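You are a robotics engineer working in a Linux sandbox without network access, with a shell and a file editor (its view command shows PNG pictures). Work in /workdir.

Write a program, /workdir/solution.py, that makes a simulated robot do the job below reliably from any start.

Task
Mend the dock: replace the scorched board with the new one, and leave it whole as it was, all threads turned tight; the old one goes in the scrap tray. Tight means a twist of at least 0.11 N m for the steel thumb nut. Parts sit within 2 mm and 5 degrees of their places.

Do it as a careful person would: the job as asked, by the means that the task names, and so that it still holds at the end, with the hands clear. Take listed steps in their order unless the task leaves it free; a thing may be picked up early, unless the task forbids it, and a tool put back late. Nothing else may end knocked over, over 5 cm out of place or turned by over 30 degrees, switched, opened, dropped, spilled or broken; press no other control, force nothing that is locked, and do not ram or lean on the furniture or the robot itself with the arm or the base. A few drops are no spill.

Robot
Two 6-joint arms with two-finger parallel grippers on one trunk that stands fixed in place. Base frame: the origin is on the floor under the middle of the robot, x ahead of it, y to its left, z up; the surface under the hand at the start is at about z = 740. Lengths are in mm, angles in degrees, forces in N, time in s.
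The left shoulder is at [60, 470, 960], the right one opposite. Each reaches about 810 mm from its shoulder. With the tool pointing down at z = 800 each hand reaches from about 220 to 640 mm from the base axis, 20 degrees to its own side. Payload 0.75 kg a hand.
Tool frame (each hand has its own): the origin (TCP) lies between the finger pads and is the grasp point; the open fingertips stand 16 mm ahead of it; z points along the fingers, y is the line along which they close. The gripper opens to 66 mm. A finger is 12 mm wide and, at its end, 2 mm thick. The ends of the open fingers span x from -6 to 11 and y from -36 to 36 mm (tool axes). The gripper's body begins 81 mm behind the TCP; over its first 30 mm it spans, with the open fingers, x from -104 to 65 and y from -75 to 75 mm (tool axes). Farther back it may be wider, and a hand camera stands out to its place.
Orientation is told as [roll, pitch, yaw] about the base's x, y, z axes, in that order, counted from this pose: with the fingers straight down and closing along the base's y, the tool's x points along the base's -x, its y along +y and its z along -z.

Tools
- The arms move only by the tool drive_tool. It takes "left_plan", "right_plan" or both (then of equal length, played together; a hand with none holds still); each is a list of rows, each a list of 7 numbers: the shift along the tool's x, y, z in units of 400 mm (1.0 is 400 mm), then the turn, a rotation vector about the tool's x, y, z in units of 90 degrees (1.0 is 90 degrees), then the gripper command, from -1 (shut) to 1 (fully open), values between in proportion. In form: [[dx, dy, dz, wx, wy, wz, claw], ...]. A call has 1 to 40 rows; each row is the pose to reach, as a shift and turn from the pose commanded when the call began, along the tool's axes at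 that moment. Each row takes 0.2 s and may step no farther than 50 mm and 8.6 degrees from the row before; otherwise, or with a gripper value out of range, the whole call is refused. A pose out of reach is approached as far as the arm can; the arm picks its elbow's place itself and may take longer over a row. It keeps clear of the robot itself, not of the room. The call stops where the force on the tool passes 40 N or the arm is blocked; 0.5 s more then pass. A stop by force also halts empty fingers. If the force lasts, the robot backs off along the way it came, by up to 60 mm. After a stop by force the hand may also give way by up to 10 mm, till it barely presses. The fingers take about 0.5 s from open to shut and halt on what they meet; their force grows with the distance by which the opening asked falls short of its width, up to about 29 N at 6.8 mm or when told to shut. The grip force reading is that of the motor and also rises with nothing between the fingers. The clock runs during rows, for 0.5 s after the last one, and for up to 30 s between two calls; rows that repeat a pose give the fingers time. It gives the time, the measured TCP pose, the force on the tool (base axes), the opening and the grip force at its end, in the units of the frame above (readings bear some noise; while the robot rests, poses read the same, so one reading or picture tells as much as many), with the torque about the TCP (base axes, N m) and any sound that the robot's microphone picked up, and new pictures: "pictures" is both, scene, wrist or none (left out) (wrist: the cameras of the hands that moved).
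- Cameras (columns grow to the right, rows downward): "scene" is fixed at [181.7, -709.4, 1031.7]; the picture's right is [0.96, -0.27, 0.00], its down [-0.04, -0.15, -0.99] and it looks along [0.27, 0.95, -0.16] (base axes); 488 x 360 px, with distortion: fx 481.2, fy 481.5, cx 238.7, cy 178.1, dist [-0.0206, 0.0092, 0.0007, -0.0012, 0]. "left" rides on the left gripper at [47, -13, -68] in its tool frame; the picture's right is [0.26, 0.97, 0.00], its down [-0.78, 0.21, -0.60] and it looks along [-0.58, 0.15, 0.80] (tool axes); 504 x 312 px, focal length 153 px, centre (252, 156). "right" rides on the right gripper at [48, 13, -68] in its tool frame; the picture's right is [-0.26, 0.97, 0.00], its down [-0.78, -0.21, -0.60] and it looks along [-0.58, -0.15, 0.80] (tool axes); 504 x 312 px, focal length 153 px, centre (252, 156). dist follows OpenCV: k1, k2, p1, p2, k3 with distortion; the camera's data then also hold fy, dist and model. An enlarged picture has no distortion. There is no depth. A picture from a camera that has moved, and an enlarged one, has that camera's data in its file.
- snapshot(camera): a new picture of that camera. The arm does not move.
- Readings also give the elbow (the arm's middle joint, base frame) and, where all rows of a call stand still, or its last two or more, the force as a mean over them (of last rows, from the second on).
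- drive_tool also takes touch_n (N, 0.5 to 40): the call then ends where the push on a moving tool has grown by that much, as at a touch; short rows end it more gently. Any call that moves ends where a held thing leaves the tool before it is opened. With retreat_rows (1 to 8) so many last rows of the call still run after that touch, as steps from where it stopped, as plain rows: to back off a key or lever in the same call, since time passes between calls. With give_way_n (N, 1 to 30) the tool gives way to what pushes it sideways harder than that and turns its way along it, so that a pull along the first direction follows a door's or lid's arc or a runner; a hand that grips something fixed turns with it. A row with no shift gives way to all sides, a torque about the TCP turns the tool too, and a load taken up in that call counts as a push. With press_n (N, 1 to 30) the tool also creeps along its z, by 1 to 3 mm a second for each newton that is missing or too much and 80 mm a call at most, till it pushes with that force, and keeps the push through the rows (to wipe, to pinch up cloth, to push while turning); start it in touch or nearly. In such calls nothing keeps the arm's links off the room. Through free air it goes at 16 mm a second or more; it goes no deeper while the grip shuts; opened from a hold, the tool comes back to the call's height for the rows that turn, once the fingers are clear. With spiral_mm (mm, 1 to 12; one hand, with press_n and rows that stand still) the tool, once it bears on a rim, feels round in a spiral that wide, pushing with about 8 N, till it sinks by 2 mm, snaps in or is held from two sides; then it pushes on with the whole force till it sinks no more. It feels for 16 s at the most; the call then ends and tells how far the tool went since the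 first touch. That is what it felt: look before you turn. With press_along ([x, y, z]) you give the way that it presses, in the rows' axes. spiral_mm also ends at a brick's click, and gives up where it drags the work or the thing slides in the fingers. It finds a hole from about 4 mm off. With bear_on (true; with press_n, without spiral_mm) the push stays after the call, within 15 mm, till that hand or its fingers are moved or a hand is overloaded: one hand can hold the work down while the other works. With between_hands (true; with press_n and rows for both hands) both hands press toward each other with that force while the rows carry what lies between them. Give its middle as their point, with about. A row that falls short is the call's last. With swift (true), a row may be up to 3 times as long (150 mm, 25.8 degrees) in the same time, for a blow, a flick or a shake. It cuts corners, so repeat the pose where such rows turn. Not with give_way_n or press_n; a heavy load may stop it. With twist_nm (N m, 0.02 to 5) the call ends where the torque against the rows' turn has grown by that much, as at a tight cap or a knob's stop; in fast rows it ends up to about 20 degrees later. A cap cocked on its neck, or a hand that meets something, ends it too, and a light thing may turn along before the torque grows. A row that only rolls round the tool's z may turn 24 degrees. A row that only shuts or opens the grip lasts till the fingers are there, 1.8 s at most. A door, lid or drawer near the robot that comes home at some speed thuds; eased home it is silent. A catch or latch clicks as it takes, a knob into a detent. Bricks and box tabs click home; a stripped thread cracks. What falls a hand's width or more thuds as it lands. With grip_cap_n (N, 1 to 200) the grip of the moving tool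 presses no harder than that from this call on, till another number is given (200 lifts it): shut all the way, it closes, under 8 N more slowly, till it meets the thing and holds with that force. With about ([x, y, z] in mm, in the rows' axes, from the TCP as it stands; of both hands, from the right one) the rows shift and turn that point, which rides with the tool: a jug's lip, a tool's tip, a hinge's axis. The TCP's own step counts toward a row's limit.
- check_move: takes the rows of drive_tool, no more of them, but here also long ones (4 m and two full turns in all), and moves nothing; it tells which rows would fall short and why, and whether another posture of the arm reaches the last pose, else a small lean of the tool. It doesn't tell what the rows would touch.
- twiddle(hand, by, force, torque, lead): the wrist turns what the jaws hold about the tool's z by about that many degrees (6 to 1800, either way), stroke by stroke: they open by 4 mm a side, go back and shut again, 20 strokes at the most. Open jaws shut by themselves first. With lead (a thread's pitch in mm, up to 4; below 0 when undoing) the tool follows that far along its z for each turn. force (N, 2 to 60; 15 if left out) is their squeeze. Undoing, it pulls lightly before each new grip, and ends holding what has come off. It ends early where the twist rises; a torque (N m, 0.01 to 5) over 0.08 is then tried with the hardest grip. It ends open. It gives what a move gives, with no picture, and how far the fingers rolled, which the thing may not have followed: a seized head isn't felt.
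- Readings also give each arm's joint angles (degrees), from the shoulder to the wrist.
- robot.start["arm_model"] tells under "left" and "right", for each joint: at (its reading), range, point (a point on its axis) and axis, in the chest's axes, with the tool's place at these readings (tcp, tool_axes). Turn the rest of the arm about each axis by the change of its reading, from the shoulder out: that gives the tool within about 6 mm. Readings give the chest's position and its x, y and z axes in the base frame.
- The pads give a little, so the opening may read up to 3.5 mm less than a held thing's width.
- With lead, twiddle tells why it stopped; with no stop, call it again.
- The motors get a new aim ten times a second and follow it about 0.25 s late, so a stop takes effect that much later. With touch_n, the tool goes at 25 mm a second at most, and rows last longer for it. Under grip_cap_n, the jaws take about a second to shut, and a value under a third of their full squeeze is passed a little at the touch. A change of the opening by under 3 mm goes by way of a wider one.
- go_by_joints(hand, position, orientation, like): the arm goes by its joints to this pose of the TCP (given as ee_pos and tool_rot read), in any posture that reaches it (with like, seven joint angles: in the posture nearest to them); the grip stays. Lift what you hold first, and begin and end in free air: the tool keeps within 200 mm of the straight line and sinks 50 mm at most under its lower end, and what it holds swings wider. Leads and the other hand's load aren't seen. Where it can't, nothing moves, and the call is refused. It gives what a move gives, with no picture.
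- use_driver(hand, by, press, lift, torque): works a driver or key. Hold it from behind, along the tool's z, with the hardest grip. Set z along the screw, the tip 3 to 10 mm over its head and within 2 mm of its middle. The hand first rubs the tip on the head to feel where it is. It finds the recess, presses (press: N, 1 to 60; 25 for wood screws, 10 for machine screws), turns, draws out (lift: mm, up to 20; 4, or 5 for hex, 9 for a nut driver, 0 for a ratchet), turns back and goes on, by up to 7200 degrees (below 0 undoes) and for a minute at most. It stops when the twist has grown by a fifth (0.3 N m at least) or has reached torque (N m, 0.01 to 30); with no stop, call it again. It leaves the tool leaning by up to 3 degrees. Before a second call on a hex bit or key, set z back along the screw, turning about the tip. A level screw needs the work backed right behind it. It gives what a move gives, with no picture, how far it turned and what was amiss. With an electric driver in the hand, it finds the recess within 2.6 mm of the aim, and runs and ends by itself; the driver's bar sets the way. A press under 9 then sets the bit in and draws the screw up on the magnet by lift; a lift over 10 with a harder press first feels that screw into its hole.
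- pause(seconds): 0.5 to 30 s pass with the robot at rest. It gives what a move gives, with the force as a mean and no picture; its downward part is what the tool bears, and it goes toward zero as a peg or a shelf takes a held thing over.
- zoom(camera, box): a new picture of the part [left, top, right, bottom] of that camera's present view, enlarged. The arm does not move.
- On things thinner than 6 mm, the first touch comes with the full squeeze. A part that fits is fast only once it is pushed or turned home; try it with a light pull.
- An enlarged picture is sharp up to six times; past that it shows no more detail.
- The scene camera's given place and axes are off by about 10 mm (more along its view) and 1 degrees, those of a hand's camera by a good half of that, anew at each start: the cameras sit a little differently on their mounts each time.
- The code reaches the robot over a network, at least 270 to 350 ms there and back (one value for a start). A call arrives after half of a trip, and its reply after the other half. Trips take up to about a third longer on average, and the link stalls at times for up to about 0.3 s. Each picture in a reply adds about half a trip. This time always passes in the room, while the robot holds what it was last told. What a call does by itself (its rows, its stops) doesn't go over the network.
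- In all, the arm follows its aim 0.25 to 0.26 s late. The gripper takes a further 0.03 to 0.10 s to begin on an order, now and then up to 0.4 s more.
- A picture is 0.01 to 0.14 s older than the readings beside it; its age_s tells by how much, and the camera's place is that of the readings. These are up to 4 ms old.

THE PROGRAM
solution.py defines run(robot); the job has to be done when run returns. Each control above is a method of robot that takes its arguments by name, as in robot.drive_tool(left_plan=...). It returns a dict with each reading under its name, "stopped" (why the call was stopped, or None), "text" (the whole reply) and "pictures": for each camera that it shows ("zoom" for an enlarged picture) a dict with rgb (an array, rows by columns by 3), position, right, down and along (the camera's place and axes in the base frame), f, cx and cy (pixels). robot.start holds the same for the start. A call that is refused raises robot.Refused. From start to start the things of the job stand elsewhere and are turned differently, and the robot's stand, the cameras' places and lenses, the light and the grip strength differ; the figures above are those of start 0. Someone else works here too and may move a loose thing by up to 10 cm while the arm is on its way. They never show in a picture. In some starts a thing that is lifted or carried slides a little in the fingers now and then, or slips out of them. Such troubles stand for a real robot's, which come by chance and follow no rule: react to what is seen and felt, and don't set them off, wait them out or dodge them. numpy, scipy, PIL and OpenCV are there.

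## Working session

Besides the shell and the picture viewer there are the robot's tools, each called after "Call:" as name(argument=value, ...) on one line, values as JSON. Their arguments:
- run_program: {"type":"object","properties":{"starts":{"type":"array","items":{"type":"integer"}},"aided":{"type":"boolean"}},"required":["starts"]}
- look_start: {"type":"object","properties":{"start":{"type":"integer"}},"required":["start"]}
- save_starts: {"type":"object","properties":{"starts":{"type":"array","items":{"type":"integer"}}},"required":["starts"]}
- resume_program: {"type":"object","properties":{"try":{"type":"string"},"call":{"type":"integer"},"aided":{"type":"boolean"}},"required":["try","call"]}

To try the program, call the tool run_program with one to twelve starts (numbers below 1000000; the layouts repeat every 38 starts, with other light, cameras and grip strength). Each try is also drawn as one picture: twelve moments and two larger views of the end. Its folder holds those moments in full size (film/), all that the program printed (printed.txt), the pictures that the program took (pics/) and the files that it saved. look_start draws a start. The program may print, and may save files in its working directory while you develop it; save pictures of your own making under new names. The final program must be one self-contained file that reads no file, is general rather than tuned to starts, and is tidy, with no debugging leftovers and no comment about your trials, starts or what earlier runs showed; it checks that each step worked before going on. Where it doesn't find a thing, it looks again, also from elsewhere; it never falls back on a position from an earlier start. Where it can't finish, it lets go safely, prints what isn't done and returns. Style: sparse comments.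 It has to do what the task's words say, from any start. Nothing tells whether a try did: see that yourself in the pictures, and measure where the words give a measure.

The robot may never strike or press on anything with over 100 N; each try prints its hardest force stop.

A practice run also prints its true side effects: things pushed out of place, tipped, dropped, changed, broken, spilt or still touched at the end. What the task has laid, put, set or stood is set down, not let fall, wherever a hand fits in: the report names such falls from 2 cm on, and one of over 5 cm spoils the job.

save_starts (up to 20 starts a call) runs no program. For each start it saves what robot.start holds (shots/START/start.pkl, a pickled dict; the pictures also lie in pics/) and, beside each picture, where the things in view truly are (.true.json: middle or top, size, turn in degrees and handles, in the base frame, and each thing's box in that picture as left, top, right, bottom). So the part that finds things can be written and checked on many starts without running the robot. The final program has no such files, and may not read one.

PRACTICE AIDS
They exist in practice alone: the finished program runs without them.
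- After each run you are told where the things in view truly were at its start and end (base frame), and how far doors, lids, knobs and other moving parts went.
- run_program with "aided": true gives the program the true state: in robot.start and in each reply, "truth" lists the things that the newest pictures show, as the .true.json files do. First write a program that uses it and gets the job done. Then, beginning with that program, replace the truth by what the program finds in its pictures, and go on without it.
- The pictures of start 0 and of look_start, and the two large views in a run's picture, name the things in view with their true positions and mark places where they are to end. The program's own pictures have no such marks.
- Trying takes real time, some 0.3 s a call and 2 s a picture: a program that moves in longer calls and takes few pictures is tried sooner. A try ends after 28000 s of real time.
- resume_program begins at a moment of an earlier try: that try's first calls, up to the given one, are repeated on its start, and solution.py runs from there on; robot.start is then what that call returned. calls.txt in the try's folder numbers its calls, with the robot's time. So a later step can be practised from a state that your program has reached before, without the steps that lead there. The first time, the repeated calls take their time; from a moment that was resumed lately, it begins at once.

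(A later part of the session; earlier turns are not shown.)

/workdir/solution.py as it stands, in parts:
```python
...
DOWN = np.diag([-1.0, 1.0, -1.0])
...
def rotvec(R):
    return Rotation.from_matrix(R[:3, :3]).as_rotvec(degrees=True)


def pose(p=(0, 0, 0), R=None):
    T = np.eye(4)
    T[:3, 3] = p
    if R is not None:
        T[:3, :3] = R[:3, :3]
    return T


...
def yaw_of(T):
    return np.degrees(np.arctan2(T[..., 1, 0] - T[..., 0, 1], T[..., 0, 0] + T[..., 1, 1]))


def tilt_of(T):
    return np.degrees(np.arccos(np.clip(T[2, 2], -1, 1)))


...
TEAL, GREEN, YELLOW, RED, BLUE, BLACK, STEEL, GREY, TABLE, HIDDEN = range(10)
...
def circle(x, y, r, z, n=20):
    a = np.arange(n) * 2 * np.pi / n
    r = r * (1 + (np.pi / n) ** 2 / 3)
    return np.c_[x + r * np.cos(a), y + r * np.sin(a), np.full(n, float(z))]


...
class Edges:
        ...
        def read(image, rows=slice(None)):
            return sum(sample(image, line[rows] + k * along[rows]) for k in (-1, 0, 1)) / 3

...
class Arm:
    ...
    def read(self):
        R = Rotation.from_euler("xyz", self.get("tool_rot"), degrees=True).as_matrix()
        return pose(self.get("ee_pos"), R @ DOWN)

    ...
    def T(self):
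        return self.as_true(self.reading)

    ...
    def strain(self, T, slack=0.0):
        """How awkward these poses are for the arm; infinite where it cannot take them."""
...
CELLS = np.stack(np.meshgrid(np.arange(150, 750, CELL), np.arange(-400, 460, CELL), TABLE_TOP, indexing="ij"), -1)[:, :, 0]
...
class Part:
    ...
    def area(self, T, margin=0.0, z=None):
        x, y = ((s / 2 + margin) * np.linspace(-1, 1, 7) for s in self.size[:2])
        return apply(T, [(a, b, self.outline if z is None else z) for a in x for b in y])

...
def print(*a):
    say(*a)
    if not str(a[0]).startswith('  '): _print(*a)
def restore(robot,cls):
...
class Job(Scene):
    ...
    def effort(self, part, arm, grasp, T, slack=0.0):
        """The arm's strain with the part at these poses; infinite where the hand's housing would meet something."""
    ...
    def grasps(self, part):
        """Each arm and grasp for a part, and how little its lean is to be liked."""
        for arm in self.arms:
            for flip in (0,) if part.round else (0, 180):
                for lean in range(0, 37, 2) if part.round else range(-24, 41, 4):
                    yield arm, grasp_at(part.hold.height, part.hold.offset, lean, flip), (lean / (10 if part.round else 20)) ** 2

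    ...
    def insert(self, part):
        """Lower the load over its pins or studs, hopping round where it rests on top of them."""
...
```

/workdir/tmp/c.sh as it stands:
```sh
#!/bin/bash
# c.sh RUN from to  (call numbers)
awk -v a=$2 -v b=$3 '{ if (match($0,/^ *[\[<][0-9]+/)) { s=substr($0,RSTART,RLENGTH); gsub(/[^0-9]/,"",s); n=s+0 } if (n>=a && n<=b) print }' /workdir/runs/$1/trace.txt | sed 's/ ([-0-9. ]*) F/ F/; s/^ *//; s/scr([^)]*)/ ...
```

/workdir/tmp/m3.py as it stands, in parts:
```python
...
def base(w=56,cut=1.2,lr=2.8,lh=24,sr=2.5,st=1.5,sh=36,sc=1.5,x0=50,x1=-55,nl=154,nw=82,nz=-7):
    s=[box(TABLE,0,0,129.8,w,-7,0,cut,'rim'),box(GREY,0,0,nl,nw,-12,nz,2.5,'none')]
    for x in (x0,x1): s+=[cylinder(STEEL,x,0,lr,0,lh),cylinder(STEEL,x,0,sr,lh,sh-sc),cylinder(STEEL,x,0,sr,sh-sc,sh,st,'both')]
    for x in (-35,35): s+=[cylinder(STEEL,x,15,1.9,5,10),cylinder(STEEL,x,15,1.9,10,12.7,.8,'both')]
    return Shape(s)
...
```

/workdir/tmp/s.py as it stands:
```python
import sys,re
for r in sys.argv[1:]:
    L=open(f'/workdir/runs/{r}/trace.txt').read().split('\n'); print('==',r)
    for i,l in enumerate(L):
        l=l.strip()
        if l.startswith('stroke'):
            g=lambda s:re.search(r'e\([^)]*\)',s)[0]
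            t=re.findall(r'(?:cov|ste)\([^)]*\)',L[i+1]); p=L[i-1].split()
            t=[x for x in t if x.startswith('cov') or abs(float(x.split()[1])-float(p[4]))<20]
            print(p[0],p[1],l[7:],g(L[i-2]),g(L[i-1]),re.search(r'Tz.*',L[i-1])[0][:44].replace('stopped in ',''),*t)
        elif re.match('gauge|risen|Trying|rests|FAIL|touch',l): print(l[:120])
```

```bash
cd /workdir; python3 tmp/s.py 040_start9 040_start35 | grep -v " -\?315 " | cut -c1-175; cat runs/040_start35/printed.txt | tail
```

```text
== 040_start9
[60] 85.7 45 lean 0 e(0.2 0.3 0.6) e(-0.4 0.6 1.0) Tz -0.01 q7 -21.6 gap 12.8 cov(480 -55 769;-90,0) ste(480 -105 785;-47,0)
[68] 99.6 45 lean 0 e(0.3 0.5 0.1) e(-0.5 1.5 -0.0) Tz -0.04 q7 -21.8 gap 12.8 cov(479 -56 768;-90,0) ste(479 -106 785;-2,0)
[125] 211.6 135 lean 0 e(-0.4 -0.3 -0.4) e(-0.2 1.2 -0.3) Tz -0.03 q7 -66.9 gap 13.6 cov(480 -55 768;-90,0) ste(480 -105 789;-139,0)
gauge 5.0 of 4.7
[137] 228.4 45 lean 0 e(0.7 0.5 -0.8) e(-0.6 0.9 -0.9) Tz -0.03 q7 -21.6 gap 13.4 cov(480 -56 768;-90,0) ste(480 -106 789;-94,0)
[145] 242.0 45 lean 0 e(-0.9 0.7 -1.0) e(-0.1 0.7 -0.7) Tz -0.02 q7 -22.1 gap 13.4 cov(480 -55 768;-90,0) ste(480 -105 790;-48,0)
risen [-0.81 -0.24  0.41]
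touch at 0.8
[192] 307.2 45 lean 17 e(0.2 2.3 1.6) e(0.0 1.7 1.4) Tz 0.0 q7 -27.9 gap 12.8 cov(480 -56 769;-90,0) ste(480 -1 785;-43,0)
[200] 321.4 45 lean 17 e(-1.9 1.4 -0.9) e(-1.0 -0.5 -0.9) Tz -0.01 q7 -27.8 gap 12.8 cov(480 -56 769;-90,0) ste(480 0 785;4,0)
[260] 437.2 135 lean 16 e(1.2 0.7 -1.4) e(-0.6 1.6 -1.6) Tz -0.02 q7 -67.6 gap 14.8 cov(480 -55 769;-90,0) ste(479 0 789;-132,0)
gauge 4.5 of 4.7
[271] 454.7 45 lean 17 e(-0.7 0.3 -1.1) e(-0.1 -1.8 -0.5) Tz 0.01 q7 -28.3 gap 13.6 cov(480 -57 770;-90,1) ste(480 -1 792;-86,1)
[279] 468.9 45 lean 17 e(-0.3 0.3 -1.6) e(-0.2 -0.5 -2.1) Tz 0.01 q7 -27.3 gap 13.4 cov(480 -56 768;-90,0) ste(480 0 789;-41,1)
risen [-0.65 -0.07  0.55]
touch at 2.7
touch at 0.4
touch at -2.0
rests at [[0.9, 0.3, 0.8], [0.7, 0.3, 0.5]] [0. 0. 0.]
rests at [[1.2, 0.7, 0.6], [1.3, 0.7, 0.4]] [0. 0. 0.]
rests at [[0.7, 0.4, 0.1]] [0. 0. 0.]
[542] 854.8 -45 lean 17 e(-0.2 -1.1 -3.0) e(-0.6 -0.7 -1.1) Tz 0.0 q7 27.9 gap 13.4 cov(480 -55 769;-90,1) ste(481 0 791;-85,1)
[619] 989.1 -225 lean 15 e(-0.0 0.6 0.1) e(1.2 -0.4 -0.5) Tz 0.08 q7 112.1 gap 15.0 cov(479 -54 768;-90,0) ste(481 0 784;-39,0)
gauge 0.1 of 0.0
[631] 1007.5 -45 lean 17 e(0.2 0.9 -0.7) e(-0.3 1.8 -0.6) Tz -0.07 q7 2.8 gap 13.0 row 10 ( cov(479 -54 768;-91,0) ste(481 0 784;-63,0)
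[641] 1024.2 -45 lean 17 e(-0.1 2.0 0.9) e(0.2 2.6 0.8) Tz 0.01 q7 10.6 gap 13.0 row 12 ( cov(479 -54 768;-90,0) ste(480 0 784;-68,0)
gauge 0.1 of 0.0
rests at [[0.3, 0.7, -0.5]] [0. 0. 0.]
[700] 1104.8 -45 lean 0 e(-0.4 0.6 0.5) e(-0.4 0.9 1.9) Tz 0.03 q7 22.5 gap 13.4 cov(479 -54 769;-90,1) ste(480 -105 791;-93,1)
[763] 1223.4 -225 lean 1 e(-0.5 0.4 -1.0) e(0.2 0.1 -1.0) Tz 0.07 q7 112.1 gap 13.4 cov(479 -54 768;-90,0) ste(480 -105 784;-47,0)
gauge 0.2 of 0.0
[774] 1240.5 -45 lean 0 e(-1.1 -0.8 -2.2) e(-1.6 0.7 -1.8) Tz -0.08 q7 -3.7 gap 12.8 row 8 ( cov(479 -54 769;-90,0) ste(480 -105 785;-65,0)
[785] 1257.8 -45 lean 0 e(-0.1 -0.1 -1.0) e(-0.5 1.4 -1.2) Tz -0.05 q7 7.8 gap 13.0 row 12 ( cov(479 -54 768;-90,0) ste(480 -105 784;-76,0)
gauge 0.2 of 0.0
== 040_start35
[62] 81.3 45 lean 16 e(-1.1 0.8 -0.2) e(-2.2 -1.0 -0.9) Tz -0.01 q7 31.5 gap 12.9 cov(481 44 768;-90,0) ste(480 -6 785;-47,0)
[70] 94.2 45 lean 16 e(-0.7 -0.8 -1.4) e(-0.6 -1.3 -1.2) Tz -0.02 q7 31.1 gap 12.9 cov(480 45 769;-90,0) ste(480 -5 785;-3,0)
[132] 205.7 135 lean 15 e(-1.0 -0.6 -1.8) e(-0.9 -0.5 0.5) Tz 0.0 q7 71.5 gap 14.8 cov(480 45 769;-90,1) ste(480 -4 790;-137,1)
gauge 4.8 of 4.7
[145] 223.5 45 lean 16 e(-0.5 0.0 -1.8) e(-2.0 -1.3 -2.5) Tz 0.02 q7 31.4 gap 13.4 cov(480 45 768;-90,0) ste(480 -5 789;-93,0)
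[153] 236.6 45 lean 16 e(-0.8 0.3 -2.5) e(-2.4 -0.5 -2.7) Tz -0.04 q7 31.3 gap 13.4 cov(480 45 768;-90,0) ste(481 -5 790;-47,1)
risen [-1.26 -0.88 -0.04]
touch at 1.9
[193] 291.3 45 lean 0 e(-0.4 -0.2 0.3) e(-0.7 -0.6 0.3) Tz 0.02 q7 26.1 gap 12.9 cov(480 45 768;-90,0) ste(480 100 785;-43,0)
[201] 304.0 45 lean 0 e(-0.5 -0.6 0.3) e(-0.1 -0.5 0.3) Tz 0.01 q7 25.8 gap 12.9 cov(480 45 768;-90,0) ste(480 100 785;3,0)
[263] 414.7 135 lean 0 e(0.2 -0.5 1.0) e(-0.1 -0.9 1.6) Tz -0.03 q7 71.1 gap 13.4 cov(481 45 769;-90,0) ste(480 100 789;-130,0)
gauge 4.9 of 4.7
[274] 430.1 45 lean 0 e(-0.8 -0.4 -2.1) e(-0.8 -0.6 -1.9) Tz -0.04 q7 25.7 gap 13.4 cov(480 45 769;-90,0) ste(480 100 789;-85,0)
[282] 443.1 45 lean 0 e(-0.0 -1.6 0.5) e(0.4 -1.1 0.4) Tz 0.02 q7 25.9 gap 13.4 cov(480 45 768;-90,0) ste(480 100 789;-40,0)
risen [-1.51  0.05  0.89]
touch at 0.4
touch at 4.4
touch at -0.7
rests at [[0.6, -0.1, -0.3], [0.2, -0.1, -0.3]] [0. 0. 0.]
Trying again: the cover was not where it had been.
touch at 1.8
rests at [[5.3, -1.9, 12.8], [4.8, -1.9, 12.9]] [0. 0. 0.]
rests at [[2.9, 0.1, 12.2], [2.3, 0.2, 12.4]] [0. 0. 0.]
rests at [[2.2, 0.3, 12.2], [1.8, 0.3, 12.5]] [0. 0. 0.]
rests at [[5.1, -0.2, 12.6], [5.0, -0.2, 12.8]] [2.18 0.   0.  ]
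rests at [[-0.2, 0.2, 0.6], [-0.4, 0.2, 0.9]] [-2.18  0.    0.  ]
rests at [[0.9, -0.5, -0.6]] [0. 0. 0.]
[596] 867.3 -45 lean 0 e(0.4 -1.1 1.1) e(-0.2 -1.1 1.3) Tz 0.0 q7 -19.0 gap 13.4 cov(479 45 769;-90,0) ste(480 100 789;-84,0)
[662] 980.9 -225 lean 1 e(0.5 0.1 -2.1) e(-1.1 -1.4 -1.4) Tz 0.1 q7 -108.9 gap 13.4 cov(480 45 769;-90,0) ste(479 100 785;-38,0)
gauge 0.3 of 0.0
[674] 998.0 -45 lean 0 e(-0.7 -0.2 -0.4) e(-0.4 0.3 0.0) Tz 0.0 q7 -0.6 gap 13.2 row 11 (l cov(479 45 769;-90,0) ste(479 100 785;-61,0)
[683] 1013.2 -45 lean 0 e(-0.1 -1.0 0.2) e(0.3 -0.5 0.5) Tz 0.13 q7 -18.5 gap 13.7 cov(480 44 769;-90,0) ste(481 100 785;-63,0)
gauge 0.2 of 0.0
rests at [[1.3, -0.7, 0.2]] [0. 0. 0.]
[730] 1075.0 -45 lean 17 e(-0.6 -0.6 0.5) e(0.3 0.6 1.0) Tz 0.04 q7 -23.4 gap 13.4 cov(480 45 769;-90,0) ste(480 -4 790;-91,0)
[792] 1187.8 -225 lean 14 e(0.4 -0.8 0.2) e(0.6 -0.1 1.5) Tz 0.07 q7 -108.2 gap 15.4 cov(481 44 768;-90,0) ste(480 -5 784;-41,0)
gauge 0.3 of 0.0
[806] 1208.6 -45 lean 17 e(-1.2 -1.8 1.9) e(-0.1 -0.3 2.5) Tz 0.11 q7 -23.6 gap 13.7 cov(480 44 768;-90,0) ste(479 -5 784;-72,0)
[815] 1222.5 -45 lean 17 e(-0.7 -1.2 -0.1) e(-0.0 0.9 0.5) Tz -0.01 q7 -4.0 gap 12.9 row 12  cov(480 45 769;-90,0) ste(479 -4 785;-73,0)
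[824] 1237.4 -45 lean 17 e(-0.4 -1.8 0.3) e(-0.3 0.3 0.8) Tz 0.13 q7 -22.7 gap 13.7 cov(480 45 769;-90,1) ste(479 -4 786;-75,1)
gauge 0.2 of 0.0
Trying again: the cover was not where it had been.
```

```bash
cd /workdir; tmp/c.sh 040_start35 318 339 160; tmp/c.sh 040_start35 418 505 160 | grep -v "^\[4[3-6]"
```

```text
[318] 489.4 l (487.7 40.7 775.5) e(0.1 0.4 0.8) F(-2.2 2.1 2.5) Tz -0.12 q7 -74.5 gap 66.1
[319] 490.7 l (488.6 40.0 770.6) e(1.1 -0.3 -0.0) F(-1.1 1.0 1.3) Tz -0.09 q7 -75.4 gap 66.1
[320] 492.3 l (487.6 39.2 769.3) e(0.1 -1.1 -1.3) F(-4.0 2.5 3.9) Tz 0.14 q7 -75.2 gap 55.4
[321] 493.3 l (487.6 39.1 769.3) e(1.1 -0.4 -1.3) F(0.9 0.3 -0.1) Tz -0.06 q7 -75.0 gap 55.4
[322] 496.1 l (485.7 40.4 821.4) e(-0.9 0.9 -4.1) F(1.5 -0.7 -4.6) Tz 0.04 q7 -69.4 gap 55.4
<323> COVER 0.89 0.52 at (487.4 45.6 804.8) -91.1 tilt 0.7 moved (0.3 -1.7 1.1) (0.0 -0.8 -0.4)
plan cover left cost 2.3 lean 32 [ 342. -160.  740.] -90 True
[324] 499.1 l (459.5 -84.5 819.5) e(-2.4 0.3 -4.7) F(-6.4 7.5 0.4) Tz 0.05 q7 -46.2 gap 55.4
bare 43 0
[326] 502.0 l (338.6 -164.5 818.6) e(-3.3 0.3 -5.5) F(5.4 -10.4 -2.9) Tz -0.01 q7 -29.4 gap 55.4
[327] 504.5 l (339.8 -163.5 777.0) e(-2.2 1.3 -5.2) F(-2.3 3.3 0.9) Tz -0.01 q7 -32.0 gap 55.4
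<328> COVER 0.77 0.77 at (341.1 -156.1 759.1) -90.1 tilt 0.4 moved (0.0 1.6 -0.0) (-0.0 -0.0 0.0)
[329] 506.8 l (340.3 -165.7 775.2) e(-1.6 0.7 -1.0) F(-5.3 9.3 1.6) Tz -0.03 q7 -32.1 gap 55.4
[330] 508.4 l (340.7 -167.3 766.0) e(-1.2 -0.8 -0.2) F(-4.8 8.5 1.0) Tz -0.01 q7 -32.3 gap 55.4
[331] 509.6 l (341.0 -168.3 765.8) e(-0.9 -1.9 1.6) F(-0.3 0.9 1.3) Tz -0.07 q7 -32.5 gap 55.4
[332] 510.9 l (340.8 -168.1 764.3) e(-1.1 -1.7 2.1) F(-0.9 3.2 1.5) Tz -0.06 q7 -32.6 gap 55.4
[333] 512.1 l (341.2 -167.7 762.0) e(-0.7 -1.3 1.8) F(-3.0 4.8 2.4) Tz -0.02 q7 -32.7 gap 55.4
[334] 513.2 l (341.3 -167.9 760.7) e(-0.6 -1.5 2.5) F(-5.5 8.9 3.3) Tz -0.09 q7 -32.7 gap 55.4
[335] 514.5 l (341.6 -168.9 760.7) e(-0.3 -2.5 4.5) F(-2.5 4.5 2.6) Tz -0.09 q7 -32.8 gap 55.4
touch at 4.4
[336] 515.5 l (341.7 -168.9 756.3) e(-0.2 -2.4 -0.0) F(4.4 -8.8 -1.3) Tz -0.07 q7 -32.7 gap 55.4
[337] 517.0 l (341.5 -168.6 755.8) e(-0.4 -2.1 -0.5) F(5.2 -8.7 -1.8) Tz -0.04 q7 -32.8 gap 66.1
[338] 519.2 l (343.3 -168.7 785.6) e(1.3 -2.3 3.3) F(4.8 -10.3 -3.9) Tz 0.04 q7 -31.2 gap 66.1
<339> COVER 0.95 0.88 at (342.3 -163.7 738.7) -90.1 tilt 1.0 moved (0.5 -1.1 -1.3) (-0.7 0.7 0.1)
STATE 339 4 519.2
TRUE new(332 -1 748;29,0) cov(340 -161 756;-89,0) ste(308 69 745;-57,0) ste(481 210 745;-31,0) bas(481 44 766;-90,0) 
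STEP put the scorched board in the tray
plan scorched board left cost 1.9 lean 12 [359.15 160.37 744.  ] -54 True
[418] 628.1 l (486.1 36.9 815.0) e(0.7 -1.6 -1.0) F(3.1 -4.0 -2.8) Tz 0.02 q7 -48.5 gap 31.9
[419] 630.5 l (466.7 77.8 815.2) e(1.2 0.9 -1.2) F(6.0 -3.7 -2.8) Tz -0.03 q7 -80.0 gap 66.1
<420> BASE 0.89 0.88 at (488.2 46.3 751.5) -91.1 tilt 0.6 moved (2.5 4.0 -0.5) (0.6 0.2 0.4)
[421] 632.8 l (488.0 41.1 813.8) e(-0.3 0.9 -2.2) F(-5.9 3.9 0.7) Tz 0.05 q7 -71.6 gap 66.1
[422] 634.6 l (490.1 39.7 793.9) e(1.8 -0.5 1.2) F(0.9 0.2 2.6) Tz -0.09 q7 -73.8 gap 66.1
<423> BASE 0.86 0.59 at (488.3 45.5 752.4) -91.1 tilt 0.2 moved (-0.1 0.0 0.4) (0.1 0.1 0.0)
[424] 637.2 l (487.7 41.1 812.6) e(-0.7 1.0 -3.4) F(1.2 -1.1 -3.6) Tz 0.07 q7 -71.6 gap 66.1
[425] 639.4 l (317.7 -128.3 824.5) e(-5.3 -0.0 -1.9) F(-4.4 6.6 1.2) Tz -0.03 q7 -36.8 gap 66.1
<426> COVER 0.16 0.06 at (353.8 -174.5 741.5) -91.1 tilt 0.3 moved (10.8 -11.5 1.5) (0.2 0.3 -1.0)
<427> COVER 0.55 0.38 at (380.2 -219.1 744.4) -94.5 tilt 4.9 moved (37.2 -56.2 4.4) (-4.0 2.8 -4.4)
<429> COVER 0.58 0.63 at (385.5 -243.5 739.2) 89.7 tilt 0.2 moved (-0.0 -6.9 -0.8) (-0.1 0.2 -2.8)
<429> COVER 0.95 0.95 at (385.4 -243.3 739.3) -90.2 tilt 0.2 moved (-0.1 -6.7 -0.7) (-0.0 0.2 -2.8)
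Trying again: the cover was not where it had been.
TRUE new(481 45 765;-90,0) cov(384 -239 756;-89,0) ste(308 69 745;-57,0) ste(481 210 745;-31,0) bas(481 45 766;-90,0) 
STATE 429 6 639.4
TRUE new(481 45 765;-90,0) cov(384 -239 756;-89,0) ste(308 69 745;-57,0) ste(481 210 745;-31,0) bas(481 45 766;-90,0) 
plan cover right cost 7.7 lean 0 [ 326. -144.  740.] -90 False
<432> COVER 1.00 1.00 at (387.1 -241.0 740.9) -90.6 tilt 0.5 moved (1.6 2.3 0.9) (-0.4 -0.3 -0.4)
<435> COVER 0.99 0.99 at (385.5 -240.4 740.0) -90.7 tilt 0.2 moved (-1.0 -0.0 -0.0) (0.0 -0.2 -0.0)
<438> COVER 1.00 0.99 at (385.3 -240.5 740.1) -90.7 tilt 0.1 moved (-0.1 -0.2 0.1) (0.0 -0.1 -0.0)
<444> COVER 0.98 0.92 at (383.8 -241.5 804.9) -90.5 tilt 0.3 moved (0.1 -0.7 0.0) (0.1 -0.2 0.1)
plan cover right cost 7.0 lean 0 [ 326. -144.  740.] -90 False
bare 24 0
<449> COVER 0.97 0.88 at (326.5 -143.1 765.8) -90.0 tilt 0.2 moved (-0.0 -0.0 0.0) (-0.0 -0.0 -0.0)
touch at 1.8
<461> COVER 0.98 0.97 at (327.5 -143.5 739.8) -90.0 tilt 0.6 moved (0.3 0.1 -0.2) (-0.5 -0.2 0.2)
plan cover left cost 4.0 lean 24 [488.4   45.43 752.  ] -91 True
<465> BASE 0.90 0.90 at (487.2 43.7 751.9) -91.3 tilt 0.5 moved (-1.2 -1.7 -0.1) (-0.4 -0.3 -0.2)
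<468> BASE 0.91 0.79 at (487.1 44.0 752.4) -91.3 tilt 0.1 moved (0.3 -0.2 0.4) (-0.1 0.1 -0.0)
[470] 708.1 l (322.5 -109.3 821.7) e(-4.8 -1.1 -3.7) F(-3.1 6.4 0.6) Tz -0.02 q7 -30.6 gap 66.1
<471> COVER 1.00 1.00 at (327.0 -143.6 739.3) -89.7 tilt 0.1 moved (-0.3 -0.6 -0.7) (0.1 0.1 0.3)
[472] 710.6 l (326.5 -147.1 812.7) e(-0.6 1.7 -3.3) F(-3.5 10.0 0.6) Tz 0.02 q7 -25.7 gap 66.1
[473] 713.0 l (327.0 -148.0 777.8) e(-0.0 0.8 -1.8) F(0.8 -0.6 2.4) Tz 0.01 q7 -26.3 gap 66.1
<474> COVER 0.94 0.50 at (327.2 -144.2 739.8) -89.8 tilt 0.2 moved (0.2 -0.5 -0.2) (-0.2 0.1 -0.2)
[475] 714.9 l (326.7 -146.8 771.4) e(-0.6 2.3 -4.2) F(-2.1 5.6 1.3) Tz 0.01 q7 -26.8 gap 66.1
[476] 716.1 l (326.9 -147.1 768.7) e(-0.4 2.0 -2.9) F(-4.6 9.1 1.8) Tz 0.02 q7 -26.8 gap 66.1
<477> COVER 0.93 0.53 at (327.4 -144.0 740.0) -89.8 tilt 0.0 moved (0.1 0.0 -0.0) (-0.0 0.0 0.0)
[478] 717.8 l (327.1 -147.4 768.7) e(-0.4 1.6 -1.9) F(-1.1 3.1 1.4) Tz -0.01 q7 -26.8 gap 66.1
[479] 718.9 l (326.0 -148.7 767.5) e(-1.4 0.4 -3.0) F(-1.4 4.2 -1.6) Tz 0.02 q7 -27.1 gap 66.1
[480] 720.3 l (326.0 -148.6 760.7) e(-1.4 0.5 -0.8) F(-4.7 9.9 1.6) Tz 0.0 q7 -27.8 gap 66.1
[481] 721.5 l (325.6 -147.9 756.9) e(-1.8 1.1 -0.7) F(-2.4 9.1 3.0) Tz -0.03 q7 -27.8 gap 66.1
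[482] 722.7 l (326.8 -150.5 758.6) e(-0.6 -1.4 1.0) F(2.0 -5.1 -1.4) Tz -0.03 q7 -27.8 gap 66.1
[483] 723.7 l (326.9 -150.8 758.9) e(-0.5 -1.8 1.3) F(0.6 -1.2 -1.0) Tz -0.04 q7 -27.9 gap 66.1
[484] 724.7 l (326.4 -149.1 755.6) e(-1.0 0.0 -2.0) F(5.0 -9.6 -2.9) Tz -0.09 q7 -27.8 gap 66.1
[485] 725.8 l (326.9 -149.7 760.0) e(-0.6 -0.6 2.4) F(-1.6 1.6 -1.4) Tz 0.01 q7 -27.5 gap 66.1
[486] 726.9 l (327.1 -148.0 757.4) e(-0.4 1.1 -0.2) F(-3.6 8.3 0.9) Tz 0.05 q7 -27.9 gap 66.1
[487] 728.8 l (328.4 -149.2 757.4) e(1.0 -0.2 -0.2) F(3.1 -5.2 2.1) Tz 0.0 q7 -27.7 gap 55.4
[488] 732.1 l (330.0 -149.0 827.3) e(2.6 0.0 1.6) F(3.7 -7.4 -3.6) Tz 0.03 q7 -25.2 gap 55.4
<489> COVER 0.86 0.53 at (331.3 -144.7 810.5) -89.2 tilt 0.3 moved (0.1 -1.7 0.5) (-0.0 0.0 0.3)
plan cover left cost 0.8 lean 24 [487.21  44.1  752.  ] -91 True
[490] 736.2 l (488.6 42.7 821.0) e(1.6 2.2 -3.9) F(8.3 -6.3 -3.2) Tz -0.07 q7 -60.0 gap 55.4
[491] 738.6 l (488.2 43.3 793.8) e(1.1 2.8 -1.4) F(1.1 0.3 1.8) Tz -0.07 q7 -62.5 gap 55.4
<492> COVER 0.85 0.47 at (489.8 47.5 775.9) -91.5 tilt 0.2 moved (-0.1 0.0 0.0) (0.0 0.1 -0.0)
[493] 740.6 l (488.4 43.0 789.7) e(1.3 2.5 -0.5) F(1.6 -0.1 0.9) Tz -0.09 q7 -62.6 gap 55.4
[494] 741.8 l (486.8 42.5 784.3) e(-0.3 1.9 -1.9) F(-1.0 0.4 1.1) Tz -0.06 q7 -62.7 gap 55.4
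[495] 742.8 l (486.7 41.4 784.7) e(-0.4 0.9 -1.5) F(3.8 -2.7 -1.5) Tz -0.01 q7 -62.7 gap 55.4
<496> COVER 0.84 0.45 at (488.0 45.0 767.1) -91.4 tilt 0.2 moved (0.0 -0.0 -0.0) (-0.0 -0.0 0.0)
[497] 744.8 l (485.7 40.6 780.6) e(-1.4 0.1 -2.1) F(-2.6 3.4 0.2) Tz 0.02 q7 -62.7 gap 55.4
[498] 745.8 l (484.5 41.2 780.1) e(-2.6 0.7 -3.8) F(-2.5 1.5 0.0) Tz 0.0 q7 -62.5 gap 55.4
[499] 746.9 l (484.2 41.3 780.4) e(-2.9 0.8 -5.1) F(-1.5 0.8 -1.5) Tz 0.06 q7 -62.5 gap 55.4
[500] 747.9 l (485.0 41.1 781.1) e(-2.1 0.6 -5.8) F(6.8 -5.8 -3.0) Tz -0.01 q7 -62.4 gap 55.4
[501] 749.0 l (484.6 41.5 780.1) e(-2.5 1.0 -6.8) F(0.2 -0.9 -2.8) Tz 0.0 q7 -62.5 gap 55.4
[502] 750.0 l (484.7 40.6 780.8) e(-2.4 0.1 -6.1) F(2.9 -3.8 -0.6) Tz -0.05 q7 -62.8 gap 55.4
[503] 751.1 l (485.2 40.4 781.5) e(-1.8 -0.1 -5.3) F(-2.5 1.5 -2.6) Tz 0.01 q7 -62.8 gap 55.4
[504] 752.1 l (485.6 40.5 781.7) e(-1.5 -0.0 -5.1) F(-1.5 0.0 -2.1) Tz 0.03 q7 -62.8 gap 55.4
[505] 753.1 l (485.8 40.4 782.0) e(-1.3 -0.1 -4.8) F(-1.7 0.5 -1.1) Tz 0.03 q7 -62.8 gap 55.4
```

```bash
cd /workdir; cat tmp/p1.py; grep "plan " runs/040_start15/trace.txt runs/040_start19/trace.txt | cut -c17-150 | uniq
```

```text
import sys,pickle,json,glob,time; sys.path.insert(0,'/workdir')
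import solution as S
from solution import *
S.print=lambda *a: out.append(' '.join(str(x) for x in a[1:]))
class R:
    Refused=Exception
for s in (map(int,sys.argv[1:]) if len(sys.argv)>1 else range(38)):
    r=R(); r.start=pickle.load(open(f'/workdir/shots/{s}/start.pkl','rb'))
    th={}
    for f in glob.glob(f'/workdir/shots/{s}/pics/*.true.json'):
        for t in json.load(open(f))['things']:
            if 'centre' in t: th[t['name']]=t
    j=Job(r); j.arm=j.arms[1]; c=th['dock cover']['centre']
    j.put_dock(flat(*c[:2],752,-90))
    j.new.T=flat(*th['new board']['centre'][:2],740,th['new board']['yaw']); j.tray.T=flat(*th['scrap tray']['centre'][:2],740,th['scrap tray']['yaw'])
    j.free=(CELLS[...,0]>c[0]-195)&(CELLS[...,0]<c[0]+140)&(CELLS[...,1]<c[1]+210)&(CELLS[...,1]>c[1]-300)
    t0=time.time(); line=''
    for part,place in [(j.nuts[0],None),(j.nuts[1],None),(j.cover,None),(j.old,j.tray),(j.new,j.base),(j.cover,j.base),(j.nuts[1],j.base),(j.nuts[0],j.base)]:
        for k in range(4):
            out=[]
            try: _,arm,g,T,there=j.plan(part,place)
            except Failure as e: line+=' FAIL'; break
            j.arm=arm; part.T=T; part.fitted=there and place is j.base
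            line+=' %s%s%.0f/%s'%('| ' if k==0 else '',arm.name[0].upper(),180-tilt_of(g),out[-1].split('cost ')[1][:3])+('(%d,%d)'%tuple(T[:2,3]-c[:2]) if not(place and there) else '')
            if there: break
    print(s,'%.1fs'%(time.time()-t0),line)
/trace.txt:    plan cover right cost 2.5 lean 12 [294. -96. 740.] -90 True
/trace.txt:    plan thumb nut right cost 1.8 lean 2 [ 390. -160.  740.] 43 True
/trace.txt:    plan cover right cost 2.4 lean 12 [294. -96. 740.] -90 True
/trace.txt:    plan thumb nut right cost 0.9 lean 0 [ 390. -160.  740.] 43 True
/trace.txt:    plan cover right cost 2.4 lean 12 [294. -96. 740.] -90 True
/trace.txt:    plan thumb nut left cost 2.0 lean 4 [326.  64. 740.] -57 True
/trace.txt:    plan cover right cost 2.5 lean 12 [294. -96. 740.] -90 True
/trace.txt:    plan thumb nut left cost 0.8 lean 1 [326.  64. 740.] -57 True
/trace.txt:    plan cover right cost 2.5 lean 12 [294. -96. 740.] -90 True
/trace.txt:    plan cover right cost 1.0 lean 12 [294. -96. 740.] -90 True
/trace.txt:    plan scorched board left cost 2.8 lean 16 [522.96 118.33 744.  ] -88 True
/trace.txt:    plan scorched board left cost 0.9 lean 16 [522.96 118.33 744.  ] -88 True
/trace.txt:    plan scorched board left cost 0.9 lean 16 [528.92 134.87 744.  ] -88 True
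/trace.txt:    plan cover left cost 5.0 lean 12 [358. -16. 740.] -90 True
/trace.txt:    plan thumb nut left cost 4.4 lean 14 [518. 256. 740.] -25 True
/trace.txt:    plan cover left cost 5.0 lean 12 [358. -16. 740.] -90 True
/trace.txt:    plan thumb nut left cost 1.0 lean 17 [518. 256. 740.] -25 True
/trace.txt:    plan cover left cost 5.0 lean 12 [358. -16. 740.] -90 True
/trace.txt:    plan thumb nut left cost 2.6 lean 4 [390. 272. 740.] -31 True
/trace.txt:    plan cover left cost 4.8 lean 12 [358. -16. 740.] -90 True
/trace.txt:    plan thumb nut left cost 1.5 lean 2 [390. 272. 740.] -31 True
/trace.txt:    plan cover left cost 4.8 lean 12 [358. -16. 740.] -90 True
/trace.txt:    plan cover left cost 3.2 lean 12 [358. -16. 740.] -90 True
/trace.txt:    plan scorched board left cost 2.5 lean 12 [401.1  143.86 744.  ] -132 True
/trace.txt:    plan scorched board left cost 0.7 lean 12 [401.1  143.86 744.  ] -132 True
/trace.txt:    plan scorched board left cost 0.7 lean 12 [401.59 147.93 744.  ] -131 True
```

```bash
cd /workdir; cat > tmp/ld.py <<'EOF'
import sys,pickle,base64; sys.path.insert(0,'/workdir')
import solution as S
from solution import *
S.print=print=S._print
class R: Refused=Exception
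def ld(path):
    S.STATE=base64.b64encode(open(path,'rb').read()); return S.restore(R(),Job)[0]
def top(j,extra=(),sc=3):
    im=np.repeat((j.free*120+60).astype(np.uint8)[::-1,::-1,None],3,2); im=cv2.resize(im,None,fx=sc,fy=sc,interpolation=0)
    px=lambda p:np.c_[(CELLS[0,-1,1]-p[:,1])/4*sc,(CELLS[-1,0,0]-p[:,0])/4*sc].astype(np.int32)
    for p in j.parts:
        if p.T is None: continue
        c={TEAL:(160,160,0),GREEN:(0,200,0),RED:(0,0,255),None:(255,255,255)}[p.colour]
        cv2.polylines(im,[px(p.area(p.T)[[0,6,48,42]])],True,c,2)
    for e in extra: cv2.circle(im,tuple(px(e[None])[0].tolist()),2,(255,0,255),-1)
    return im
EOF
cat > tmp/p2.py <<'EOF'
from ld import *
ims=[]
for f in sys.argv[1:]:
    j=ld('/workdir/runs/'+f+'.pkl'); part=j.new
    print(f,part.T[:3,3],yaw_of(part.T),[(a.name,a.offset,rotvec(a.skew)) for a in j.arms])
    seat=(j.base.T@part.seat)[None]
    for arm,g,c in j.grasps(part):
        a,b,s=j.effort(part,arm,g,part.T),j.effort(part,arm,g,seat)[0],arm.strain(part.T@g)
        if np.isfinite([a,b,s]).any(): print('  ',arm.name,round(yaw_of(g@pose(R=DOWN))),round(180-tilt_of(g)),'pick %.1f (strain %.1f) seat %.1f'%(a,s,b))
    ims.append(top(j))
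cv2.imwrite('/workdir/tmp/a.png',np.hstack(ims))
EOF
cd tmp; python3 p2.py 040_start15/state_390 040_start19/state_409
```

```text
040_start15/state_390 [553.02 -14.43 740.  ] 134.42649525697888 [('right', array([ 0.  ,  0.  , -0.92]), array([-1.31,  1.76,  0.02])), ('left', array([-1.56, 13.87, -1.2 ]), array([ 1.36,  1.14, -2.86]))]
   right 0 24 pick inf (strain inf) seat 0.8
   right 0 20 pick inf (strain inf) seat 0.9
   right 0 16 pick inf (strain inf) seat 1.0
   right 0 12 pick inf (strain inf) seat 1.2
   right 0 8 pick inf (strain inf) seat 1.4
   right 0 4 pick inf (strain inf) seat 1.7
   right 180 4 pick inf (strain inf) seat 1.6
   right 180 8 pick inf (strain inf) seat 1.3
   right 180 12 pick inf (strain inf) seat 1.0
   right 180 16 pick inf (strain inf) seat 0.8
   right 180 20 pick inf (strain inf) seat 0.7
   right 180 24 pick inf (strain inf) seat 0.7
   right 180 28 pick inf (strain inf) seat 0.7
   right 180 32 pick inf (strain inf) seat 0.7
   right 180 36 pick inf (strain inf) seat 0.7
   left 0 8 pick inf (strain inf) seat 1.5
   left 0 12 pick inf (strain inf) seat 1.2
   left 0 16 pick inf (strain inf) seat 1.0
   left 0 20 pick inf (strain inf) seat 0.8
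   left 0 24 pick inf (strain inf) seat 0.8
   left 0 28 pick inf (strain inf) seat 0.7
   left 0 32 pick inf (strain inf) seat 0.7
   left 0 36 pick inf (strain inf) seat 0.7
   left 0 40 pick inf (strain inf) seat 0.7
   left 180 24 pick inf (strain inf) seat 0.9
   left 180 20 pick inf (strain inf) seat 1.0
   left 180 16 pick inf (strain inf) seat 1.1
   left 180 12 pick inf (strain inf) seat 1.3
   left 180 8 pick inf (strain inf) seat 1.6
   left 180 4 pick inf (strain inf) seat 1.9
   left 180 36 pick inf (strain 1.3) seat inf
   left 180 40 pick inf (strain 1.1) seat inf
040_start19/state_409 [481.11 -60.03 740.  ] 96.45585151241134 [('right', array([0.  , 0.  , 0.05]), array([ 1.1 , -0.79,  0.  ])), ('left', array([ 1.28, -2.79,  0.14]), array([ 0.55, -1.41, -5.58]))]
   right 0 4 pick 1.7 (strain 1.7) seat inf
   right 0 8 pick 1.5 (strain 1.5) seat inf
   right 0 12 pick 1.3 (strain 1.3) seat inf
   right 0 16 pick 1.1 (strain 1.1) seat inf
   right 0 20 pick 1.0 (strain 1.0) seat inf
   right 0 24 pick 0.9 (strain 0.9) seat inf
   right 0 28 pick 0.8 (strain 0.8) seat inf
   right 0 32 pick 0.8 (strain 0.8) seat inf
   right 0 36 pick 0.8 (strain 0.8) seat inf
   right 0 40 pick 0.8 (strain 0.8) seat inf
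   right 180 24 pick 0.9 (strain 0.9) seat inf
   right 180 20 pick 1.0 (strain 1.0) seat inf
   right 180 16 pick 1.1 (strain 1.1) seat inf
   right 180 12 pick 1.3 (strain 1.3) seat inf
   right 180 8 pick 1.5 (strain 1.5) seat inf
   right 180 4 pick 1.8 (strain 1.8) seat inf
   left 0 8 pick inf (strain inf) seat 1.7
   left 0 12 pick inf (strain inf) seat 1.4
   left 0 16 pick inf (strain inf) seat 1.2
   left 0 20 pick inf (strain inf) seat 1.0
   left 0 24 pick inf (strain inf) seat 0.9
   left 0 28 pick inf (strain inf) seat 0.8
   left 0 32 pick inf (strain inf) seat 0.8
   left 0 36 pick inf (strain inf) seat 0.8
   left 0 40 pick inf (strain inf) seat 0.8
   left 180 24 pick inf (strain inf) seat 1.0
   left 180 20 pick inf (strain inf) seat 1.1
   left 180 16 pick inf (strain inf) seat 1.3
   left 180 12 pick inf (strain inf) seat 1.5
   left 180 8 pick inf (strain inf) seat 1.7
   left 180 32 pick inf (strain 1.5) seat inf
   left 180 36 pick inf (strain 1.3) seat inf
   left 180 40 pick inf (strain 1.1) seat inf
```

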